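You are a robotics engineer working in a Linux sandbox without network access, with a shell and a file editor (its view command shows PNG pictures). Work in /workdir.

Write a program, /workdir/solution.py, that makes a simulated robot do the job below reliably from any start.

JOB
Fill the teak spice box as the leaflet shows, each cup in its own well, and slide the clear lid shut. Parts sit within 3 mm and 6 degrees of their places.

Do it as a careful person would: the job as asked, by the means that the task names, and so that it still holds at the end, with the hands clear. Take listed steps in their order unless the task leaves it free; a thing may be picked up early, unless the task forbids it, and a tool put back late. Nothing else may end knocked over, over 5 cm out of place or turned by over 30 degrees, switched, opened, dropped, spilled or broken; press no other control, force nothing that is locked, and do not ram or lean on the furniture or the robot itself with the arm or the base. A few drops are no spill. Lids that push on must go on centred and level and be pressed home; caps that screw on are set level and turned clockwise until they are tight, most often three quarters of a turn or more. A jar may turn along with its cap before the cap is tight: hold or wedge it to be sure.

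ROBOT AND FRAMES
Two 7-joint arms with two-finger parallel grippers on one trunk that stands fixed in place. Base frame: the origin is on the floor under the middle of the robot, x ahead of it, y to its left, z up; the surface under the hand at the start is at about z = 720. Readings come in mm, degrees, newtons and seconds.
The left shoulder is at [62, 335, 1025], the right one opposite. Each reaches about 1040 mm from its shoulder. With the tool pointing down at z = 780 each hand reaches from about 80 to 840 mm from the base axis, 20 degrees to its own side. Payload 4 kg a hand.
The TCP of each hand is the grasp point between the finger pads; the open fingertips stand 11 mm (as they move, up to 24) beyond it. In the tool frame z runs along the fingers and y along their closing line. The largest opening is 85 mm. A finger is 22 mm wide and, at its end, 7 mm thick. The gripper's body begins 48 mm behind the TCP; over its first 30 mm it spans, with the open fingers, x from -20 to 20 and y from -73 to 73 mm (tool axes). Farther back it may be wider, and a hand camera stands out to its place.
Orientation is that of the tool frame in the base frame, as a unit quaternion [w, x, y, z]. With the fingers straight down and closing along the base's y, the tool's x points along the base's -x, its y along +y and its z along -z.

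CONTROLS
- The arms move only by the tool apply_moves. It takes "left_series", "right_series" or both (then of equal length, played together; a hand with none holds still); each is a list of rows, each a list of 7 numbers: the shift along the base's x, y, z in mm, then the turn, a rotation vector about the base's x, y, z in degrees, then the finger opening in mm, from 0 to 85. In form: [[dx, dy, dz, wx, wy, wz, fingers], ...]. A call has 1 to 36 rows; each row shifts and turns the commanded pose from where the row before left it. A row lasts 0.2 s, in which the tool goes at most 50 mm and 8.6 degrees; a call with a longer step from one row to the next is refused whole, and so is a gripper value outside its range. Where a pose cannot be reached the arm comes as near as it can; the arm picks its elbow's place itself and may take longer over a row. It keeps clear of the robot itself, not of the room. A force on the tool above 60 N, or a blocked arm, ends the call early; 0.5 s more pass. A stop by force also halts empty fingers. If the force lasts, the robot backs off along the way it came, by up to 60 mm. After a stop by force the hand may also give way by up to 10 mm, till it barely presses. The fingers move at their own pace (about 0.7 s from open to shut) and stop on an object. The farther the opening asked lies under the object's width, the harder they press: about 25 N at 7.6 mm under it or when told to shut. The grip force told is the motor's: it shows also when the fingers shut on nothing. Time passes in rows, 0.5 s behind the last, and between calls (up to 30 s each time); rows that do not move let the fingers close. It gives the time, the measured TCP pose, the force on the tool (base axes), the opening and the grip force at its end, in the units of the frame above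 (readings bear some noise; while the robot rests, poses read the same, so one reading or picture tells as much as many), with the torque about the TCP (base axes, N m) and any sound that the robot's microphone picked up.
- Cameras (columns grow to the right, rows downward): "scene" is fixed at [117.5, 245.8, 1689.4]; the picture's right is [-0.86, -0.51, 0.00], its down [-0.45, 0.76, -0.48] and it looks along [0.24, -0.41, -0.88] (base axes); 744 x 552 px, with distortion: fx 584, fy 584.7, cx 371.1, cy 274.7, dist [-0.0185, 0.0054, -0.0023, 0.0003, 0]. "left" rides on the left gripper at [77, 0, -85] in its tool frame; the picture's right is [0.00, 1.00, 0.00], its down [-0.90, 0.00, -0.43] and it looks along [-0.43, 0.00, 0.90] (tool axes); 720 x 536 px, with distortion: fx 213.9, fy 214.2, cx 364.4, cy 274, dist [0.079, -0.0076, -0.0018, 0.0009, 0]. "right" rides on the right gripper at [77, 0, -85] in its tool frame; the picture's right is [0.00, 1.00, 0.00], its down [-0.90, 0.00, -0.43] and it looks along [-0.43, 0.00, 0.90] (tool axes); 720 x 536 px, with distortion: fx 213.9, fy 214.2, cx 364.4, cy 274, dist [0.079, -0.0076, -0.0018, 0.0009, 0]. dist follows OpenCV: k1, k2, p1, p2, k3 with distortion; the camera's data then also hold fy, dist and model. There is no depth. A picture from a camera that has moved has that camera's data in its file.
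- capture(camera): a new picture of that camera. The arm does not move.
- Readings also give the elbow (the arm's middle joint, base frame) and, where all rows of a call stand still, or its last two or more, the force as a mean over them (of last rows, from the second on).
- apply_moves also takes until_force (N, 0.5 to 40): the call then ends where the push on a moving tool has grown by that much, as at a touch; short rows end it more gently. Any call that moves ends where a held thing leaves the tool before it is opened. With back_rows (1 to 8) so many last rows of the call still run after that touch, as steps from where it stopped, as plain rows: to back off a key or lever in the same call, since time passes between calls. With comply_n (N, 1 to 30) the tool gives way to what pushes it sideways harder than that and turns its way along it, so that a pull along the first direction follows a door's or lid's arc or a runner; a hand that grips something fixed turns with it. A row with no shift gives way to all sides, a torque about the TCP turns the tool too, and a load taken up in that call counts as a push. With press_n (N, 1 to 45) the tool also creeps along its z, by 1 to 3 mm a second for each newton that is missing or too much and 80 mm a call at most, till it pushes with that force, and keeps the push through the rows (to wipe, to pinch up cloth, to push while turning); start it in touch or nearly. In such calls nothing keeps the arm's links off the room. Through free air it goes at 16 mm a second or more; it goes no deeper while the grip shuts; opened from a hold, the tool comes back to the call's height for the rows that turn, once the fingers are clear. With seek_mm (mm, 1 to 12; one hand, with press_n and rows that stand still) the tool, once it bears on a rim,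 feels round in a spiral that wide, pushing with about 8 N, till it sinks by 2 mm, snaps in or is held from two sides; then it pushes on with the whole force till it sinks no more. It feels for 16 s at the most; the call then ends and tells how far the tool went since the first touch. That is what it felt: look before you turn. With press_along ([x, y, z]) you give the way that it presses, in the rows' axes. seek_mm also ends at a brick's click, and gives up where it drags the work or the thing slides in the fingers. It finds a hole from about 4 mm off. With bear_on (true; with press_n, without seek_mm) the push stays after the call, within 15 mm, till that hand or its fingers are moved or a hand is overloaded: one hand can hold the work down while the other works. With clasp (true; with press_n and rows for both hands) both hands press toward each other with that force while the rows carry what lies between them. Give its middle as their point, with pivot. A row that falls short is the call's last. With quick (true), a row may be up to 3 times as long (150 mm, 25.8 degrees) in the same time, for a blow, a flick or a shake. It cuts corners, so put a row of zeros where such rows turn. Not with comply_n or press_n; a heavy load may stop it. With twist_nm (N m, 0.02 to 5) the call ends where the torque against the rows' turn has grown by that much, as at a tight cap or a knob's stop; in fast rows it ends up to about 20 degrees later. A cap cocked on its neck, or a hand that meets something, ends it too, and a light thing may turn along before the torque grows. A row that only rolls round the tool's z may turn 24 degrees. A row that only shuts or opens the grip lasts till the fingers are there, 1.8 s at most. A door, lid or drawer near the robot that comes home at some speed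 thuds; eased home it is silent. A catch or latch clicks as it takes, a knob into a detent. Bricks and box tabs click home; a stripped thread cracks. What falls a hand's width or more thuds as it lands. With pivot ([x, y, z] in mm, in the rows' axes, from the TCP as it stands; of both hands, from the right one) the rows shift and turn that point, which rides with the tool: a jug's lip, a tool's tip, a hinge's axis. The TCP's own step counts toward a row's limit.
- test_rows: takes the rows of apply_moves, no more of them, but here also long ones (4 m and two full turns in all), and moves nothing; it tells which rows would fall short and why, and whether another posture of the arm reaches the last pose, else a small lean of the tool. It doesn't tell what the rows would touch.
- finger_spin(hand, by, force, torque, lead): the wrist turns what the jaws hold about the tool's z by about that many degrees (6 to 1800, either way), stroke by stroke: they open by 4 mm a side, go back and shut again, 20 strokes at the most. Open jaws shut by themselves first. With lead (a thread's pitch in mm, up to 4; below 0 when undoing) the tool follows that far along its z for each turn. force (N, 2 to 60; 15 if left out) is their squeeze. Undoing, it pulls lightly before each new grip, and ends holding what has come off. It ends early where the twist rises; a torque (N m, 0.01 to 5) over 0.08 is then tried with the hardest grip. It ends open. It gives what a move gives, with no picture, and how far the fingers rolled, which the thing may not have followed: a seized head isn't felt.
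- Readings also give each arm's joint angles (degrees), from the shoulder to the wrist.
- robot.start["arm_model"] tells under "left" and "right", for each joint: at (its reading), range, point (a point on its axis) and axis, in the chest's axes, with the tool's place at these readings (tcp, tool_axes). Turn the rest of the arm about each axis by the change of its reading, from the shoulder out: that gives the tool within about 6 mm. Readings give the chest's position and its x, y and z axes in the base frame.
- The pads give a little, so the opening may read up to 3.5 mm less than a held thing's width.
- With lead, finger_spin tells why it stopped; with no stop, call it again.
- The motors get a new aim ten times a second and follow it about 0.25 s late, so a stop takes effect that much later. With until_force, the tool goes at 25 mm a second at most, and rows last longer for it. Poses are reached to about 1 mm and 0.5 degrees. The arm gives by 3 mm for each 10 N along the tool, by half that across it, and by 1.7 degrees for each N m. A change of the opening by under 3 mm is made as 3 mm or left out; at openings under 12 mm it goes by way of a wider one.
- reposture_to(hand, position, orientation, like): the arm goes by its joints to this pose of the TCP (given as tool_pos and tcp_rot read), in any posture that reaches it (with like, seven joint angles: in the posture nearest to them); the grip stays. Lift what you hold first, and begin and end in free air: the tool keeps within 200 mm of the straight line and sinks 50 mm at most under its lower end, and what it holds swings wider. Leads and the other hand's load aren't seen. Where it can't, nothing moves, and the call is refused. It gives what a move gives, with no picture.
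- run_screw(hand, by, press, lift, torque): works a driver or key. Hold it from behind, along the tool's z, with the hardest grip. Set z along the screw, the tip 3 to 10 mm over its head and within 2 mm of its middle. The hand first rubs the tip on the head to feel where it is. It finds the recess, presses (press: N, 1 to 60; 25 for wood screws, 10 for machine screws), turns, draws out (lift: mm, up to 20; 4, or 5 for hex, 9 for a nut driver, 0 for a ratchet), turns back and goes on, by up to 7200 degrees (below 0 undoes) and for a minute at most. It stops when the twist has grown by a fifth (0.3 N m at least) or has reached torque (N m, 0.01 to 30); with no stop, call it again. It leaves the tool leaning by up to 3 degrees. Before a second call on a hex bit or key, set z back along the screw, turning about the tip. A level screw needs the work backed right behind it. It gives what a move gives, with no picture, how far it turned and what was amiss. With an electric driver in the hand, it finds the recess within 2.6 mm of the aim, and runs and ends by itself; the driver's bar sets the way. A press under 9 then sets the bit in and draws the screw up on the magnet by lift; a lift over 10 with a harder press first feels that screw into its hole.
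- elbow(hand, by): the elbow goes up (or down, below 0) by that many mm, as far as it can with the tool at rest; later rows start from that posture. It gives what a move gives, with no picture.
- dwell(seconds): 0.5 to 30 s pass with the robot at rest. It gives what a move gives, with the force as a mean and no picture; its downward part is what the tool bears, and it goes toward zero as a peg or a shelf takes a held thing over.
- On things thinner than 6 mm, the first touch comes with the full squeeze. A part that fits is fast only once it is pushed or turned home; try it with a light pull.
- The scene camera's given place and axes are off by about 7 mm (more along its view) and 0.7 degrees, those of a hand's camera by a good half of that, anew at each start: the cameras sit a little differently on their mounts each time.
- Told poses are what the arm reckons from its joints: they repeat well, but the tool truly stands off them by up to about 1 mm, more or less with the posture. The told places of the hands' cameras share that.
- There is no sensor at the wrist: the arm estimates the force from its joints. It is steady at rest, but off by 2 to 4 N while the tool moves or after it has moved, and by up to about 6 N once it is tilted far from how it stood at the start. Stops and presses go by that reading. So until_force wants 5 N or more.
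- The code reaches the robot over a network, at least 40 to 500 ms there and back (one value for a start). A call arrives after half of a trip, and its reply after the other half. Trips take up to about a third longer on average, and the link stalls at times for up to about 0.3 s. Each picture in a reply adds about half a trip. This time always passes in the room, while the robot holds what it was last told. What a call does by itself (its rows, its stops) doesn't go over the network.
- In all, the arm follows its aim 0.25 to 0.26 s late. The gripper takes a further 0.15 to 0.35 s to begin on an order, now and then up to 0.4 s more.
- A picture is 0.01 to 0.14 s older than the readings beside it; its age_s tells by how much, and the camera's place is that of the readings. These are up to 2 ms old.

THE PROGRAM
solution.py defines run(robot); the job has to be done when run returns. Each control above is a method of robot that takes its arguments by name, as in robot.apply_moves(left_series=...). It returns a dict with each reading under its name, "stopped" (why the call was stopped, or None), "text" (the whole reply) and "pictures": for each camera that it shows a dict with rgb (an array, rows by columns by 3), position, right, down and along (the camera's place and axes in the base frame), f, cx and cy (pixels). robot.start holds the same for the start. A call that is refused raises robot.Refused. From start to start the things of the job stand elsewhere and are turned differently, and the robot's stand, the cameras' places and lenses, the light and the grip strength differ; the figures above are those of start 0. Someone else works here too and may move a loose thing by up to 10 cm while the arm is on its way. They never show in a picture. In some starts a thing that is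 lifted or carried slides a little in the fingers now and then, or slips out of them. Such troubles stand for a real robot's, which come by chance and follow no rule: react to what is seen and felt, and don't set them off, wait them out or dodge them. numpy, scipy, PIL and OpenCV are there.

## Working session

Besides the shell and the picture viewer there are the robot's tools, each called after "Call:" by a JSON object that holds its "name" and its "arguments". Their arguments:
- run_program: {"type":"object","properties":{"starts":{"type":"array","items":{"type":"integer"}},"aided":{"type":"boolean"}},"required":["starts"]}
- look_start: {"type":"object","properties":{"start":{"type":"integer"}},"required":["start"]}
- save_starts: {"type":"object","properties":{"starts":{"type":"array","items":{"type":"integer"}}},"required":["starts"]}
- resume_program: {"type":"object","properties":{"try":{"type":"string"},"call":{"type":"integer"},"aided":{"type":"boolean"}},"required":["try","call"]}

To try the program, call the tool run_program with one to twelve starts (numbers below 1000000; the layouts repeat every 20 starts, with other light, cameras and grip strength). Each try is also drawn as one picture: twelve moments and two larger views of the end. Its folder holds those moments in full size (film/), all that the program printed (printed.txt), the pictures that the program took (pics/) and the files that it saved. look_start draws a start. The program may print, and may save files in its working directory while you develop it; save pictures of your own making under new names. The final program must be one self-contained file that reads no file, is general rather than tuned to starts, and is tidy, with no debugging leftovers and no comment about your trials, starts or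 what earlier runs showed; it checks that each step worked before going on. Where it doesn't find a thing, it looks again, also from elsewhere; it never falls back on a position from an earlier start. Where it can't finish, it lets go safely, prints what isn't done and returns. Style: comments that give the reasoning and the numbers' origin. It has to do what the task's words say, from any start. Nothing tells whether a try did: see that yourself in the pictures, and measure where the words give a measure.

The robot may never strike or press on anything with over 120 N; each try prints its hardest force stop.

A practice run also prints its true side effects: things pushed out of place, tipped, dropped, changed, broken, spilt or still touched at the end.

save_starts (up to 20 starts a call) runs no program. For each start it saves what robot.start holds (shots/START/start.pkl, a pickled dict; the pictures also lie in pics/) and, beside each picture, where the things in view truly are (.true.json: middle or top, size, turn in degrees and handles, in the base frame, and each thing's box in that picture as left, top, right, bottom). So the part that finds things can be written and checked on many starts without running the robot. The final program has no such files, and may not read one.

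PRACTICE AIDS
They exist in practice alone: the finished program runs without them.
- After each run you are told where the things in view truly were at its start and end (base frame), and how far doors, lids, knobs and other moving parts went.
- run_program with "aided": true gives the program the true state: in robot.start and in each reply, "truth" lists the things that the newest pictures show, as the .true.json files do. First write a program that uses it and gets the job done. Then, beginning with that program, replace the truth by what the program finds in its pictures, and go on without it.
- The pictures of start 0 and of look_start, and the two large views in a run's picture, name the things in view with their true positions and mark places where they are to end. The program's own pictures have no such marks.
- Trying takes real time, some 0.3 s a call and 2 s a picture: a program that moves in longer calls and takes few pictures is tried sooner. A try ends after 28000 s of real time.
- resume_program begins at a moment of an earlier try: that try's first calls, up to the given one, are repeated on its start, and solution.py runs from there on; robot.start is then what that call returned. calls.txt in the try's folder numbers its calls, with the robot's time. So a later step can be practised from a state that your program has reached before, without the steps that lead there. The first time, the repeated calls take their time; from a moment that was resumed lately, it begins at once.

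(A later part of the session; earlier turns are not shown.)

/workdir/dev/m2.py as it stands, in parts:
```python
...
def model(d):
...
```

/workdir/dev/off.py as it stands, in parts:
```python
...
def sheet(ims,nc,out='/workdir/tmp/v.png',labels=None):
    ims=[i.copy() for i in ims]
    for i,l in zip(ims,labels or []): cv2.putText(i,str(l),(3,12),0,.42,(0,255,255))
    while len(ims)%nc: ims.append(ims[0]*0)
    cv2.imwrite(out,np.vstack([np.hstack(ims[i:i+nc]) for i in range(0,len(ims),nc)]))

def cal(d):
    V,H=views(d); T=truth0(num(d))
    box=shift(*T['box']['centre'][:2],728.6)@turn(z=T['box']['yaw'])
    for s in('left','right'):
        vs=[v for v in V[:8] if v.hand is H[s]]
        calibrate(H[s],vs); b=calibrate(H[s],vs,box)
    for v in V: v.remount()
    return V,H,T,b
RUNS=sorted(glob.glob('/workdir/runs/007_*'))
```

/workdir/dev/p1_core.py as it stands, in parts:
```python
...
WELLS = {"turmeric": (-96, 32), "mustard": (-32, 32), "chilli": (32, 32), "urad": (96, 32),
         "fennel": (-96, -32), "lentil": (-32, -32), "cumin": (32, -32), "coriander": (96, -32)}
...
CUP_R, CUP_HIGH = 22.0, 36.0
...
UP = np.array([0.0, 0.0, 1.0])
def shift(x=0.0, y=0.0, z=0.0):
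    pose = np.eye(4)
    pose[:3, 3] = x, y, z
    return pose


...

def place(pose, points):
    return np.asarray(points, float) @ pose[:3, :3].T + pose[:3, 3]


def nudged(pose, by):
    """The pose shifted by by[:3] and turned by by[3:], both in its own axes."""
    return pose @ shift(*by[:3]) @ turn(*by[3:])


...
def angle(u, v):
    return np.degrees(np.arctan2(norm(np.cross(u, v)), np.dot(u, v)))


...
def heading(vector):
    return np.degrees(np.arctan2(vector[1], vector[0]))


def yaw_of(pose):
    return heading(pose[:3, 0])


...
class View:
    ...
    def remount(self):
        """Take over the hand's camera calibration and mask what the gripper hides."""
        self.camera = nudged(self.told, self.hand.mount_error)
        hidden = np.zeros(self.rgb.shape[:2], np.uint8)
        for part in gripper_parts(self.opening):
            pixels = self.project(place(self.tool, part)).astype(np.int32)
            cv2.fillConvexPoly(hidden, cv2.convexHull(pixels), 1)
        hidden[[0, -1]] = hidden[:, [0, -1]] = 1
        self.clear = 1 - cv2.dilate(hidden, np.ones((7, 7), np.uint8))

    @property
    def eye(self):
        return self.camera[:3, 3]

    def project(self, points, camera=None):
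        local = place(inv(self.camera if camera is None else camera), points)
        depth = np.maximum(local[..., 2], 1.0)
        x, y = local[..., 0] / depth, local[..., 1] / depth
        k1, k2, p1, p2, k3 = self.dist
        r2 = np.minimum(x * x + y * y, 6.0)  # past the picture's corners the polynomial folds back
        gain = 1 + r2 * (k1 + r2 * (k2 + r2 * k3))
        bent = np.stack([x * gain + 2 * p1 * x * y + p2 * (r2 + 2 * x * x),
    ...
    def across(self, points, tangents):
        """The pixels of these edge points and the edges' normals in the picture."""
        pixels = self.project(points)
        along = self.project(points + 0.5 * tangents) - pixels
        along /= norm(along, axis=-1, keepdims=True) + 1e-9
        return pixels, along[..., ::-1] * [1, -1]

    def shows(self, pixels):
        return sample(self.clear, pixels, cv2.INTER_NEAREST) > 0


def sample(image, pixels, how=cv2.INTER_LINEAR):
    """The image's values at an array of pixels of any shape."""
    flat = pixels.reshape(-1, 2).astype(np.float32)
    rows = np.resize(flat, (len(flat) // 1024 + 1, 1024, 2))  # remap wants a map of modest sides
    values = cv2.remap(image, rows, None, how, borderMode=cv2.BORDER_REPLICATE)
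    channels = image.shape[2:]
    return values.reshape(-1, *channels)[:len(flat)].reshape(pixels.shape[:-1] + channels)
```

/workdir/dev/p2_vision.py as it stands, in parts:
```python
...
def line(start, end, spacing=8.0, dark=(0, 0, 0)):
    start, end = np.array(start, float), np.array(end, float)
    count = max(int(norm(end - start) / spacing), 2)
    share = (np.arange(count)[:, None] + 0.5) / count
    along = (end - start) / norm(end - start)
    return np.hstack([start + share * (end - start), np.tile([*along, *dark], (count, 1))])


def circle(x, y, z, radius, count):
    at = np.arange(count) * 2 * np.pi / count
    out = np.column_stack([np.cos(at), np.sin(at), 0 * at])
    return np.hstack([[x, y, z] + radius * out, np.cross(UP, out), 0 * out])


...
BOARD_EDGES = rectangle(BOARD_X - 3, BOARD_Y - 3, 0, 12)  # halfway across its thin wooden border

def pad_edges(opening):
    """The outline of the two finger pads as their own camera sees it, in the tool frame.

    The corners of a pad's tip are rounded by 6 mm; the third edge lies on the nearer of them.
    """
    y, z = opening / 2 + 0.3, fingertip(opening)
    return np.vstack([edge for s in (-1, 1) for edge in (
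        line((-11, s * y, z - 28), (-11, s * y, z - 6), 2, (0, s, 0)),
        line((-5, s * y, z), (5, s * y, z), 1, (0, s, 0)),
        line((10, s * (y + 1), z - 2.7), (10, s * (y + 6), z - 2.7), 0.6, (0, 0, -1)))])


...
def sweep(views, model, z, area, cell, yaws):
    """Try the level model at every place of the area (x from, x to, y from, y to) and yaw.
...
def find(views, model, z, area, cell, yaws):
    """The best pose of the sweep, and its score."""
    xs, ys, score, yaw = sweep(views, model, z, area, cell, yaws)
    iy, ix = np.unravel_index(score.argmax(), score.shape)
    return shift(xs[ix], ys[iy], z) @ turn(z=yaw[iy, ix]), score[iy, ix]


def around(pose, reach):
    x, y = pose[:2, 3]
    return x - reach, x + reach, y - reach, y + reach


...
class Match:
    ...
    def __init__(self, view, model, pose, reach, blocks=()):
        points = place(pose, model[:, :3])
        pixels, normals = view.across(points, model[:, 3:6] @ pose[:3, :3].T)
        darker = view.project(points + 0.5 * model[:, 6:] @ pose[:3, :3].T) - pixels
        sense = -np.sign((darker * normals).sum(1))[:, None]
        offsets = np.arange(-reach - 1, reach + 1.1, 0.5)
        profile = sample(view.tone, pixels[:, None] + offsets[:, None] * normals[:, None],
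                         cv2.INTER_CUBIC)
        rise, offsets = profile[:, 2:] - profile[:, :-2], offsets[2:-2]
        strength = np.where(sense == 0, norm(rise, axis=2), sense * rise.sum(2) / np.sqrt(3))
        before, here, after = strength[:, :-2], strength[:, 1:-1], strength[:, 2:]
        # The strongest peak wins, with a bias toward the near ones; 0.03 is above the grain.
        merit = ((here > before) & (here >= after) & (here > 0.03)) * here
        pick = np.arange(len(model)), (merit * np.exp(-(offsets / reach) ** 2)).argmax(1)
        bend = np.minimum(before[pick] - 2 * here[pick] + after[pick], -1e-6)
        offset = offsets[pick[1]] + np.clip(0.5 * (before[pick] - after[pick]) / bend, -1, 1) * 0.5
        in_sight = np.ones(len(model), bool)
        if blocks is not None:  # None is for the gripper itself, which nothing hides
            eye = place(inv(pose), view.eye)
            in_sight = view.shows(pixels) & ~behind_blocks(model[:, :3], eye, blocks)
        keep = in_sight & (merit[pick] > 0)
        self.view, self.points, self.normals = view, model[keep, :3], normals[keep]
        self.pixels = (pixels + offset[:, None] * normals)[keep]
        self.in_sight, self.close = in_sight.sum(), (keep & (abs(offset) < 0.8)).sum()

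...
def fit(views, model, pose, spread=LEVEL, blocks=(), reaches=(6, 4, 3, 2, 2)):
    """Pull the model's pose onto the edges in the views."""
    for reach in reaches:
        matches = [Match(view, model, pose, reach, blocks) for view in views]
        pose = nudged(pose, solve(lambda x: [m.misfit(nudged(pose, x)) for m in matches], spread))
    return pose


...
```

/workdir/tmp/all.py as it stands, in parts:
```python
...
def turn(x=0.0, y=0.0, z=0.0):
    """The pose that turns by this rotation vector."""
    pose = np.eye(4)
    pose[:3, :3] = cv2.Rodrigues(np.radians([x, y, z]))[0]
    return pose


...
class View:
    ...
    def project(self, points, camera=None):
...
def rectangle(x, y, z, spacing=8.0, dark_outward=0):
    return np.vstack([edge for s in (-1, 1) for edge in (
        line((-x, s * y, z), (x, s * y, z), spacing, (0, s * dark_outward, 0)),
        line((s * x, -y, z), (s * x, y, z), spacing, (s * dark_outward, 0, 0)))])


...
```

View /workdir/tmp/v.png

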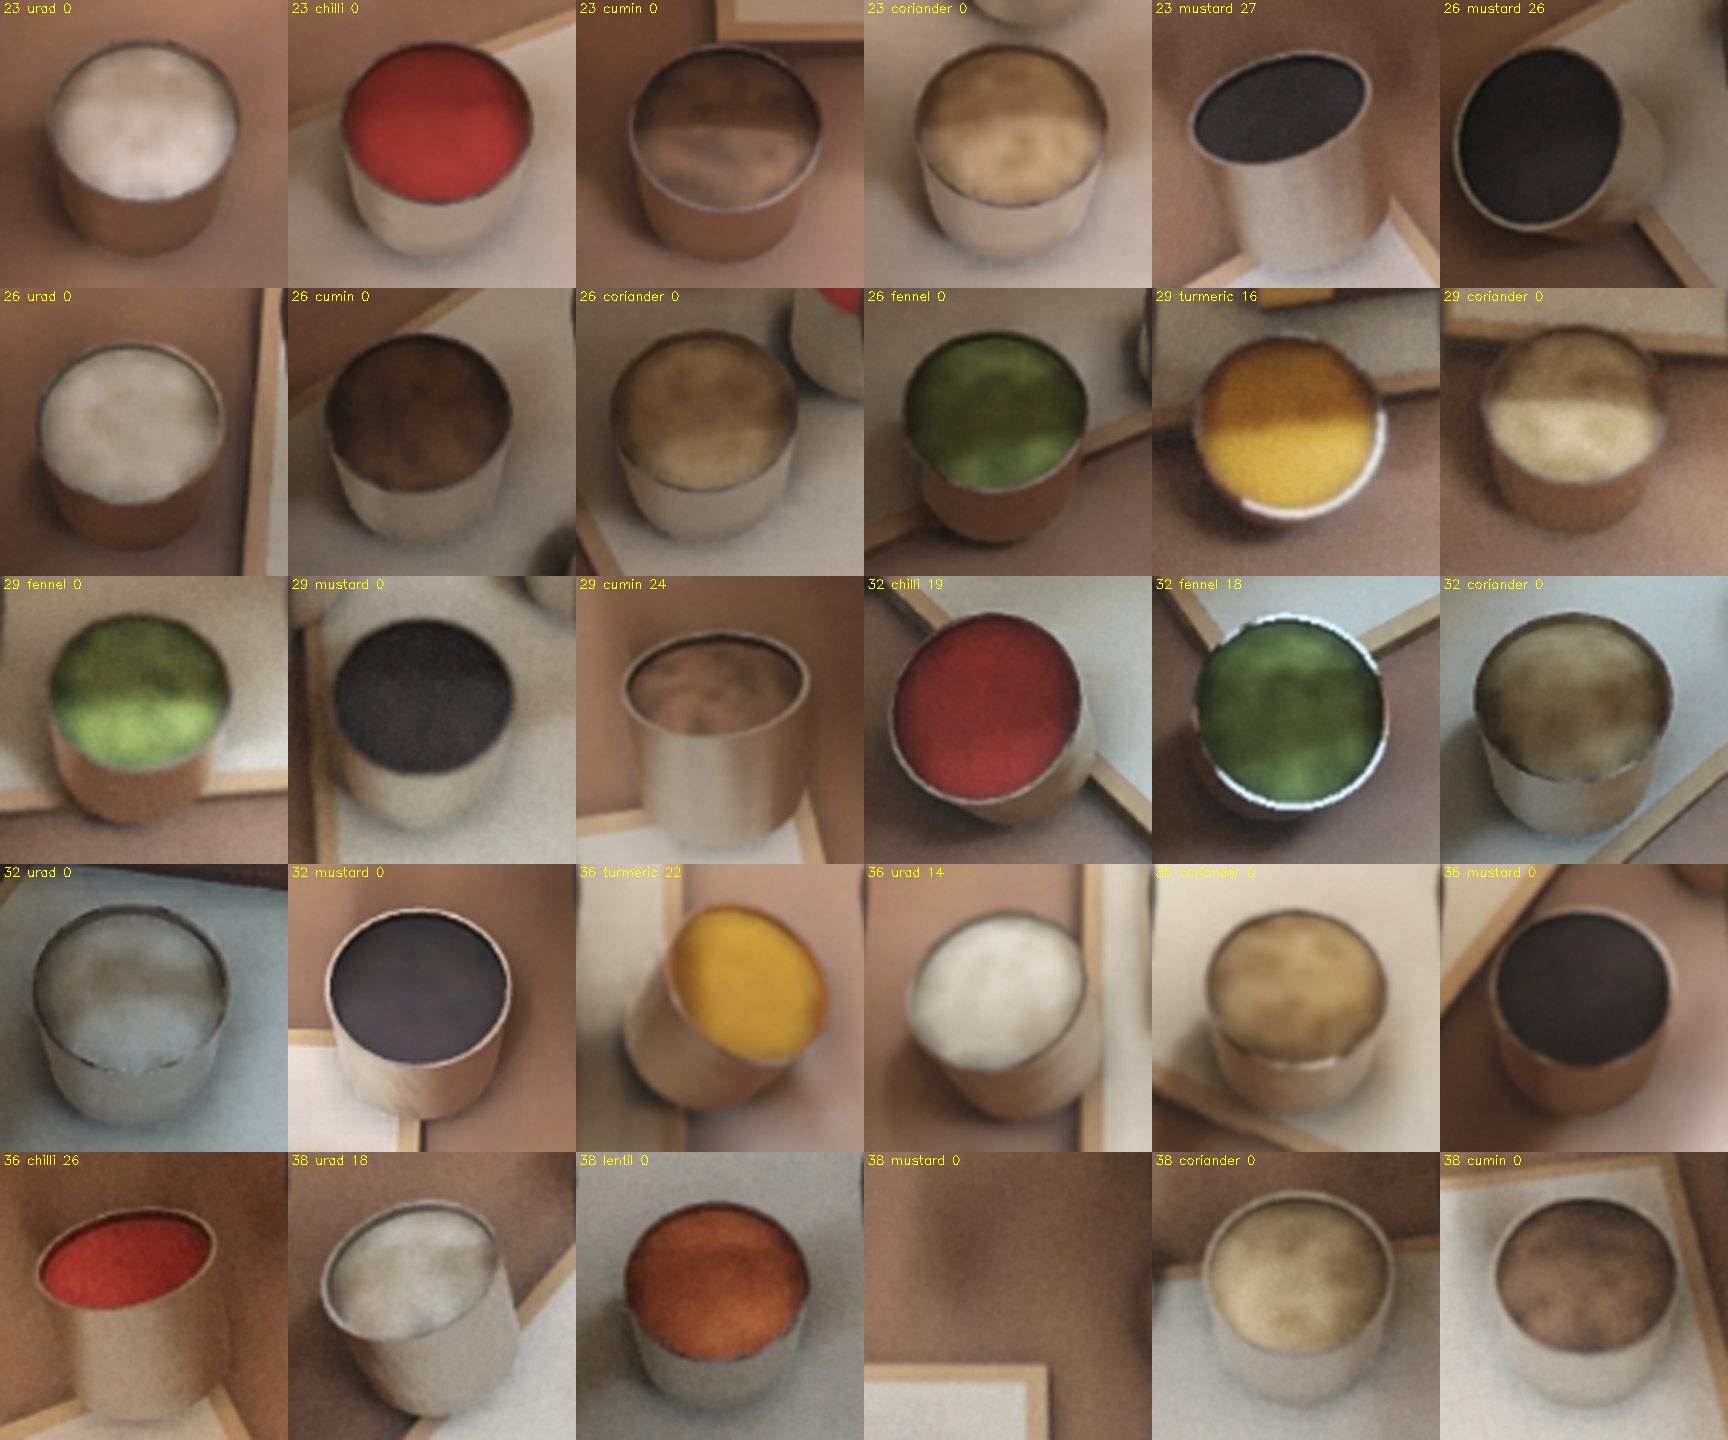

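```bash
cd /workdir/dev; python3 - <<'E'
s=open('p1_core.py').read()
s=s.replace('''def place(pose, points):
    return np.asarray(points, float) @ pose[:3, :3].T + pose[:3, 3]
''','''def place(pose, points):
    return np.asarray(points, float) @ pose[:3, :3].T + pose[:3, 3]
''')
s=s.replace('''        self.clear = 1 - cv2.dilate(hidden, np.ones((7, 7), np.uint8))
''','''        self.clear = 1 - cv2.dilate(hidden, np.ones((7, 7), np.uint8))
        self.blurred_edges = {}

    def edges(self, blur):
        """Cos and sin of twice each edge's normal; the stronger the edge, the nearer 1 in size."""
        if blur not in self.blurred_edges:
            if blur:
                field = cv2.GaussianBlur(self.edges(0), (0, 0), blur) * blur ** 0.5
            else:
                field = edge_directions(self.tone, 0.05) * self.clear[..., None]
            self.blurred_edges[blur] = field
        return self.blurred_edges[blur]
''')
s=s.replace('''def sample(image''','''def edge_directions(tone, half):
    """Cos and sin of twice the gradient's direction, weighted 0.5 where its size is half."""
    gx, gy = (cv2.Scharr(tone, -1, *order, scale=1 / 32) for order in ((1, 0), (0, 1)))
    xx, yy, xy = (np.einsum("ijk,ijk->ij", a, b) for a, b in ((gx, gx), (gy, gy), (gx, gy)))
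    size = np.sqrt(xx + yy) + 1e-6
    return np.dstack([xx - yy, 2 * xy]) / (size * (size + half))[..., None]


def sample(image''')
open('p1_core.py','w').write(s)

s=open('p2_vision.py').read()
s=s.replace('''def pad_edges(opening):''','''def cup_edges(eye):
    """The edges of a cup that show from this place in its own frame."""
    def facing(edges):
        return (edges[:, :2] * (eye[:2] - edges[:, :2])).sum(1) > 0

    rim, foot = circle(0, 0, 0, CUP_R - 0.5, 48), circle(0, 0, -CUP_HIGH, CUP_R, 20)
    parts = [rim[facing(rim) | (eye[2] > 0)], foot[facing(foot) | (eye[2] < -CUP_HIGH)]]
    if norm(eye[:2]) > 1.5 * CUP_R:
        for side in (-1, 1):
            at = np.radians(heading(eye)) + side * np.arccos(CUP_R / norm(eye[:2]))
            x, y = CUP_R * np.cos(at), CUP_R * np.sin(at)
            parts.append(line((x, y, -3), (x, y, -CUP_HIGH), 5 * norm(eye) / norm(eye[:2])))
    return np.vstack(parts)


def pad_edges(opening):''')
s=s.replace('''def around(pose''','''def edges_seen(model, pose, view):
    """A round thing's outline depends on the eye, so its model is a function of that."""
    return model(place(inv(pose), view.eye)) if callable(model) else model


def agreement(views, model, poses, blur=1.0):
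    """For each of these poses, the mean strength of the edges that run along the model's."""
    total, count = 0, 1e-6
    for view in views:
        edges = edges_seen(model, poses[0], view)
        turned = np.swapaxes(poses[:, :3, :3], 1, 2)
        pixels, normals = view.across(edges[:, :3] @ turned + poses[:, None, :3, 3],
                                      edges[:, 3:6] @ turned)
        field, (nx, ny) = sample(view.edges(blur), pixels), np.moveaxis(normals, -1, 0)
        total = total + (field[..., 0] * (nx * nx - ny * ny) + field[..., 1] * 2 * nx * ny).sum(1)
        count += 0.1 * len(edges) + 0.9 * view.shows(pixels[0]).sum()
    return total / count


def search(views, model, pose, spread, blurs=(3, 3, 2, 2, 1, 1, 1), tries=200):
    """Cross-entropy search round the pose, from blurred edges to sharp; gives pose and score."""
    chance = np.random.default_rng(0)
    mean, scatter = np.zeros(6), np.diag(np.square(spread, dtype=float))
    for blur in blurs:
        steps = np.vstack([mean, chance.multivariate_normal(mean, scatter, tries)])
        poses = np.tile(np.eye(4), (len(steps), 1, 1))
        poses[:, :3, :3] = Rotation.from_rotvec(steps[:, 3:], degrees=True).as_matrix()
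        poses[:, :3, 3] = steps[:, :3]
        best = steps[np.argsort(-agreement(views, model, pose @ poses, blur))[:tries // 10]]
        mean, scatter = best.mean(0), 0.8 * np.cov(best.T) + 0.2 * scatter
    pose = nudged(pose, mean)
    return pose, agreement(views, model, pose[None])[0]


def around(pose''')
s=s.replace('''        points = place(pose, model[:, :3])
        pixels, normals = view.across(points, model''','''        model = edges_seen(model, pose, view)
        points = place(pose, model[:, :3])
        pixels, normals = view.across(points, model''')
open('p2_vision.py','w').write(s)
E
cat > t7.py <<'E'
from off import *
for d in RUNS:
    V,H,T,b=cal(d); t=time.time()
    S=[V[i] for i in(0,1,3,4,5,6)]
    bd,sc=find(V[:8],BOARD_EDGES,728.6,(330,560,-380,-50),4,np.arange(-110,-70,1.5)); bd=fit(V[:8],BOARD_EDGES,bd)
    print(d,'board',bd[:3,3],round(yaw_of(bd),1),round(sc,2),T['board']['centre'],T['board']['yaw'],round(time.time()-t,1))
    t=time.time()
    res=[sweep(S,circle(0,0,0,21.5,48),z,(180,700,-400,400),2,[0]) for z in(756,764.6)]
    xs,ys=res[0][:2]; sc=np.maximum(res[0][2],res[1][2])
    iy,ix=np.nonzero(sc==maximum_filter(sc,15)); o=np.argsort(-sc[iy,ix])[:20]
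    out=[]
    for y,x in zip(iy[o],ix[o]):
        p=shift(xs[x],ys[y],760)
        vs=[v for v in S if angle(UP,v.eye-p[:3,3])<52]
        if not vs: continue
        p,s=search(vs,cup_edges,p,(4,4,4,12,12,0))
        c=place(p,[0,0,-18]); n=min(WELLS,key=lambda n:norm(T[n]['centre']-c)); e=c-T[n]['centre']
        out.append((s,f'   {sc[y,x]:.2f} {s:.2f} nv {len(vs)} '+(f"{n:10} {e} tilt {angle(UP,p[:3,2]):.0f}/{T[n]['tilt']}" if norm(e)<25 else f'-- {c}')))
    for s,l in sorted(out)[::-1][:11]: print(l)
    print(time.time()-t)
E
python3 t7.py
```

```text
/workdir/runs/007_start23 board [ 453.67 -196.59  730.55] -85.9 0.61 [454.0, -194.0, 728.0] -85.0 0.4
   0.70 0.66 nv 6 urad       [-0.03 -0.28 -2.52] tilt 3/0
   0.66 0.66 nv 6 lentil     [ 0.75  0.06 -0.28] tilt 2/0
   0.68 0.63 nv 6 chilli     [-0.66 -1.14 -1.25] tilt 2/0
   0.66 0.63 nv 6 turmeric   [ 0.76 -2.24 -1.42] tilt 7/0
   0.53 0.59 nv 5 cumin      [-1.45 -1.58  0.5 ] tilt 2/0
   0.58 0.58 nv 6 -- [ 481.94 -125.63  731.45]
   0.56 0.56 nv 6 -- [ 414.67 -130.52  732.41]
   0.61 0.56 nv 6 -- [ 487.24 -190.24  730.72]
   0.29 0.54 nv 5 mustard    [-0.52  0.02 -0.71] tilt 28/27
   0.49 0.54 nv 5 fennel     [-0.72  2.13 -3.15] tilt 3/0
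   0.56 0.53 nv 5 -- [ 427.06 -258.82  730.89]
1.2611429691314697
/workdir/runs/007_start26 board [ 391.78 -237.24  728.72] -92.5 0.61 [389.0, -235.0, 728.0] -93.0 0.4
   0.67 0.68 nv 3 urad       [ 0.53  0.57 -3.03] tilt 3/0
   0.69 0.68 nv 6 chilli     [-0.6   0.04 -1.89] tilt 4/0
   0.65 0.61 nv 6 lentil     [ 1.12  1.44 -0.95] tilt 4/0
   0.64 0.61 nv 6 cumin      [-0.29 -0.01 -0.71] tilt 1/0
   0.65 0.60 nv 6 turmeric   [ 2.99  1.6  -0.98] tilt 10/0
   0.58 0.59 nv 5 fennel     [-2.75 -0.31 -1.96] tilt 5/0
   0.50 0.56 nv 6 -- [ 424.32 -169.16  730.71]
   0.50 0.56 nv 6 -- [ 421.74 -233.98  729.86]
   0.36 0.55 nv 4 mustard    [-0.48  1.42 -0.36] tilt 28/26
   0.51 0.55 nv 6 -- [ 358.58 -166.63  730.6 ]
   0.52 0.53 nv 6 -- [ 356.34 -230.58  730.26]
1.2202792167663574
/workdir/runs/007_start29 board [ 459.14 -165.93  729.55] -84.8 0.58 [461.0, -168.0, 728.0] -85.0 0.5
   0.74 0.64 nv 6 urad       [-0.58 -0.17  0.02] tilt 4/0
   0.67 0.63 nv 6 mustard    [ 0.78 -0.21  0.24] tilt 2/0
   0.67 0.62 nv 6 chilli     [-0.41 -0.7   0.88] tilt 2/0
   0.54 0.58 nv 5 coriander  [-0.1  -1.08 -0.25] tilt 3/0
   0.59 0.57 nv 6 -- [488.25 -98.14 732.71]
   0.59 0.56 nv 6 lentil     [ 0.04 -0.49  1.62] tilt 2/0
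   0.41 0.55 nv 6 turmeric   [1.45 0.99 0.5 ] tilt 19/16
   0.61 0.55 nv 6 -- [ 494.2  -162.25  732.75]
   0.56 0.55 nv 6 -- [ 422.94 -103.45  733.3 ]
   0.54 0.55 nv 6 fennel     [ 0.04 -0.54 -0.47] tilt 3/0
   0.53 0.52 nv 6 -- [ 429.89 -168.21  732.06]
1.208735704421997
/workdir/runs/007_start32 board [ 452.42 -224.18  734.4 ] -90.4 0.45 [455.0, -225.0, 728.0] -91.0 0.6
   0.63 0.62 nv 6 turmeric   [-1.07 -0.79 -0.88] tilt 3/0
   0.67 0.62 nv 6 lentil     [-1.28 -0.54  0.05] tilt 1/0
   0.61 0.58 nv 6 cumin      [-1.12 -0.06 -0.06] tilt 0/0
   0.51 0.56 nv 6 coriander  [-1.01  0.62  0.04] tilt 2/0
   0.34 0.55 nv 4 chilli     [-1.81  0.68 -0.67] tilt 21/19
   0.64 0.55 nv 4 mustard    [-2.04  0.79  0.09] tilt 3/0
   0.49 0.54 nv 6 -- [ 434.01 -268.23  730.96]
   0.53 0.53 nv 6 urad       [-0.99  2.42 -1.35] tilt 6/0
   0.54 0.53 nv 6 -- [ 495.52 -250.14  730.37]
   0.35 0.51 nv 4 fennel     [-0.67  0.22  0.13] tilt 19/18
   0.45 0.50 nv 6 -- [ 372.53 -286.84  731.45]
1.2368566989898682
/workdir/runs/007_start36 board [ 460.29 -169.1   729.38] -83.7 0.55 [463.0, -171.0, 728.0] -84.0 0.4
   0.62 0.63 nv 6 mustard    [ 0.3   0.44 -2.09] tilt 2/0
   0.60 0.60 nv 6 lentil     [ 1.32 -0.02 -1.41] tilt 3/0
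   0.36 0.59 nv 5 turmeric   [-0.13  1.15 -0.01] tilt 23/22
   0.41 0.59 nv 6 urad       [-1.63 -0.02  0.03] tilt 19/14
   0.49 0.57 nv 5 cumin      [-0.55 -0.58 -0.49] tilt 2/0
   0.55 0.57 nv 5 -- [ 488.77 -101.5   732.5 ]
   0.58 0.55 nv 5 -- [ 494.74 -165.2   733.1 ]
   0.53 0.54 nv 5 -- [ 422.2  -108.2   733.69]
   0.57 0.50 nv 4 -- [ 500.59 -228.09  733.32]
   0.53 0.50 nv 4 -- [ 436.6  -235.16  733.07]
   0.50 0.49 nv 5 -- [ 429.78 -172.14  733.19]
1.219074010848999
/workdir/runs/007_start38 board [ 501.76 -131.38  733.94] -83.0 0.46 [503.0, -131.0, 728.0] -83.0 0.6
   0.65 0.62 nv 6 turmeric   [ 1.69  0.83 -1.12] tilt 6/0
   0.66 0.62 nv 6 lentil     [-0.47 -0.14 -0.16] tilt 2/0
   0.60 0.60 nv 6 fennel     [-0.25 -0.42 -0.47] tilt 3/0
   0.61 0.60 nv 5 chilli     [ 1.07 -0.05 -1.78] tilt 4/0
   0.62 0.55 nv 6 cumin      [ 0.02 -0.65 -0.38] tilt 0/0
   0.60 0.54 nv 5 -- [ 501.66 -128.51  732.58]
   0.36 0.54 nv 6 urad       [-1.1  -0.67 -0.78] tilt 22/18
   0.56 0.53 nv 5 -- [ 437.61 -125.19  734.03]
   0.52 0.52 nv 5 -- [ 372.93 -123.9   732.46]
   0.55 0.51 nv 5 -- [ 564.89 -130.03  732.53]
   0.37 0.50 nv 5 mustard    [ 0.16  0.7  -0.29] tilt 25/25
1.209965705871582
```

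```bash
cd /workdir/dev; cat > t8.py <<'E'
from off import *
ims=[]
for d in RUNS[:4]:
    V,H,T,b=cal(d)
    bd=shift(*T['board']['centre'][:2],728.6)@turn(z=T['board']['yaw'])
    xs,ys=np.arange(-440,440,.5),np.arange(-130,130,.5)
    g=place(bd,np.stack([*np.meshgrid(xs,ys),np.zeros((len(ys),len(xs)))],-1))
    best=np.full(g.shape[:2],1e9); im=np.zeros((*g.shape[:2],3),np.uint8)
    for v in V:
        px=v.project(g); dist=norm(g-v.eye,axis=-1)**3/(v.eye[2]-728)**2; ok=v.shows(px)&(dist<best); best[ok]=dist[ok]; im[ok]=sample(v.rgb,px)[ok]
    im=np.ascontiguousarray(im[...,::-1])
    for P in rectangle(410,110,0,20)[:,:2]: cv2.circle(im,(int((P[0]+440)*2),int((P[1]+130)*2)),1,(0,255,0),-1)
    ims.append(im)
sheet(ims[:3],1)
E
python3 t8.py
```

```text
(no output)
```

View /workdir/tmp/v.png

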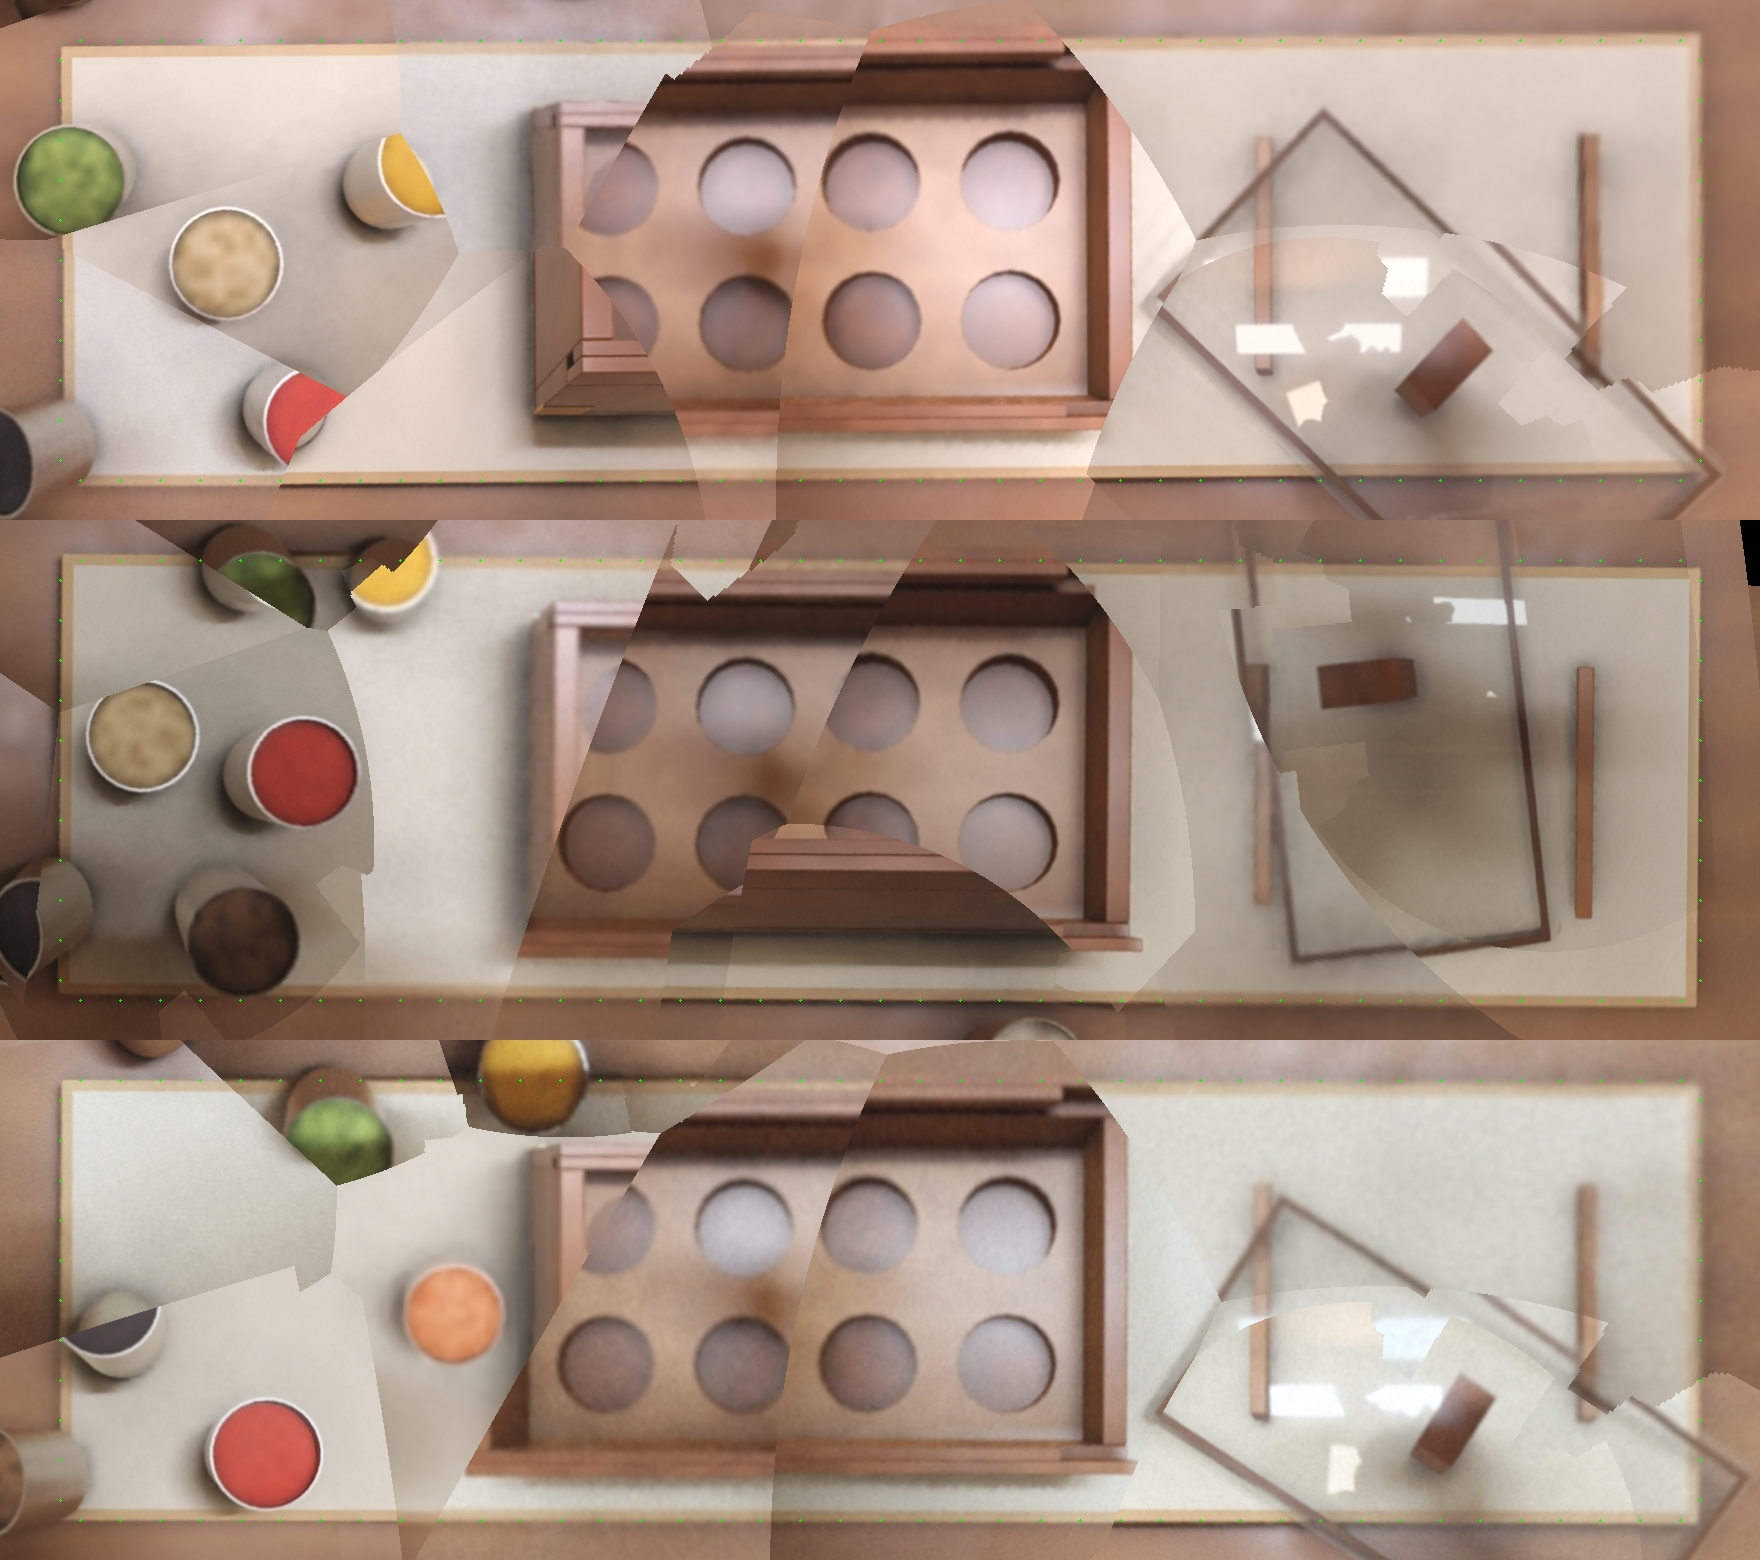

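```bash
cd /workdir/dev; sed -i 's/^BOARD_EDGES = .*/BOARD_EDGES = rectangle(BOARD_X - 5, BOARD_Y - 5, 0, 12, 1)  # the white face, in a wooden border/' p2_vision.py; cat > t9.py <<'E'
from off import *
ims=[]
FR=rectangle(133,68.5,4,8); KN=rectangle(9,16,24,3)
for d in RUNS:
    V,H,T,b=cal(d); t=time.time()
    S=[V[i] for i in(1,2,6,7)]
    xs,ys,sc,yw=sweep(S,FR,734,(250,700,-700,-280),3,np.arange(0,180,2.))
    iy,ix=np.nonzero(sc==maximum_filter(sc,7)); o=np.argsort(-sc[iy,ix])[:4]
    print(d[-7:],T['lid'])
    R=[]
    for y,x in zip(iy[o],ix[o]):
        p=shift(xs[x],ys[y],734)@turn(z=yw[y,x]); q,s=search(S,np.vstack([FR,KN]),p,(5,5,4,3,3,2)); R.append((s,q))
        print('  ',round(sc[y,x],2),round(s,2),place(q,[0,0,12]),round(yaw_of(q),1),round(angle(UP,q[:3,2]),1))
    q=max(R,key=lambda r:r[0])[1]
    q,s=search(S+V[8:10],np.vstack([FR,KN]),q,(3,3,3,2,2,1)); print('  close',round(s,2),place(q,[0,0,12]),round(yaw_of(q),1),round(angle(UP,q[:3,2]),1),round(time.time()-t,1))
    xs,ys=np.arange(-145,145,1/3),np.arange(-80,80,1/3)
    g=place(q,np.stack([*np.meshgrid(xs,ys),np.full((len(ys),len(xs)),4)],-1))
    im=np.ascontiguousarray(sample(V[9].rgb,V[9].project(g),cv2.INTER_CUBIC)[...,::-1])
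    for P in rectangle(135.5,71,0,10)[:,:2]: cv2.circle(im,(int((P[0]+145)*3),int((P[1]+80)*3)),1,(0,255,0),-1)
    ims.append(im)
sheet(ims,2)
E
python3 t9.py
```

```text
start23 {'name': 'clear sliding lid', 'centre': [543.0, -459.0, 748.0], 'size': [271.0, 142.0, 24.0], 'yaw': -42.0, 'tilt': 7, 'foot_top_z': [719.0, 778.0], 'box': [167, 152, 316, 311]}
   0.4 0.5 [ 543.96 -460.26  744.11] 138.5 6.5
   0.29 0.26 [ 437.53 -450.38  752.22] 95.1 4.1
   0.26 0.26 [ 517.79 -454.3   733.77] 92.5 7.4
   0.26 0.24 [ 504.69 -420.29  747.  ] 95.8 5.2
  close 0.51 [ 542.29 -459.39  747.83] 139.6 5.0 0.9
start26 {'name': 'clear sliding lid', 'centre': [326.0, -488.0, 746.0], 'size': [271.0, 142.0, 24.0], 'yaw': -9.0, 'tilt': 4, 'foot_top_z': [729.0, 762.0], 'box': [262, -4, 395, 186]}
   0.44 0.53 [ 325.48 -489.06  743.68] 170.8 7.0
   0.37 0.34 [ 346.44 -486.25  741.88] 176.6 7.8
   0.34 0.34 [ 564.73 -270.91  743.16] 87.0 8.3
   0.33 0.26 [ 386.3  -274.48  747.64] 87.5 6.9
  close 0.5 [ 326.04 -486.63  745.07] 171.2 8.7 0.9
start29 {'name': 'clear sliding lid', 'centre': [558.0, -440.0, 748.0], 'size': [271.0, 142.0, 24.0], 'yaw': 128.0, 'tilt': 7, 'foot_top_z': [720.0, 776.0], 'box': [93, 144, 282, 312]}
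   0.37 0.48 [ 561.21 -440.4   743.49] 127.7 7.2
   0.27 0.23 [ 445.13 -427.1   744.47] 95.9 5.0
   0.26 0.24 [ 518.79 -414.6   754.99] 94.6 3.5
   0.25 0.22 [ 444.24 -411.62  729.8 ] 94.9 7.9
  close 0.47 [ 559.04 -440.19  746.11] 127.9 6.2 0.9
start32 {'name': 'clear sliding lid', 'centre': [538.0, -542.0, 746.0], 'size': [271.0, 142.0, 24.0], 'yaw': -106.0, 'tilt': 8, 'foot_top_z': [720.0, 772.0], 'box': [102, 218, 264, 307]}
   0.33 0.24 [ 415.77 -482.46  749.68] 89.5 4.4
   0.31 0.24 [ 415.31 -445.1   744.25] 87.0 5.4
   0.29 0.49 [ 538.38 -542.67  745.38] 74.1 8.9
   0.27 0.22 [ 484.21 -431.83  748.85] 89.9 4.4
  close 0.47 [ 537.76 -542.26  746.07] 73.4 9.3 0.9
start36 {'name': 'clear sliding lid', 'centre': [451.0, -447.0, 745.0], 'size': [271.0, 142.0, 24.0], 'yaw': 176.0, 'tilt': 3, 'foot_top_z': [729.0, 762.0], 'box': [69, 30, 243, 258]}
   0.41 0.47 [ 451.41 -448.67  742.97] 176.0 2.9
   0.28 0.26 [ 530.96 -422.07  745.07] 95.1 4.1
   0.27 0.24 [ 514.02 -457.01  744.76] 177.6 4.0
   0.27 0.23 [ 512.48 -454.38  741.93] 177.4 3.0
  close 0.48 [ 451.52 -447.41  744.21] 176.0 3.5 0.9
start38 {'name': 'clear sliding lid', 'centre': [600.0, -360.0, 747.0], 'size': [271.0, 142.0, 24.0], 'yaw': -15.0, 'tilt': 3, 'foot_top_z': [728.0, 766.0], 'box': [128, 155, 247, 336]}
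   0.44 0.5 [ 600.31 -359.34  743.53] 165.6 2.8
   0.28 0.26 [ 561.18 -306.64  740.63] 96.6 1.4
   0.27 0.24 [ 557.81 -319.15  749.26] 96.4 2.3
   0.27 0.23 [ 277.58 -458.75  744.12] 97.5 10.1
  close 0.53 [ 599.78 -362.06  744.3 ] 165.3 6.1 0.9
```

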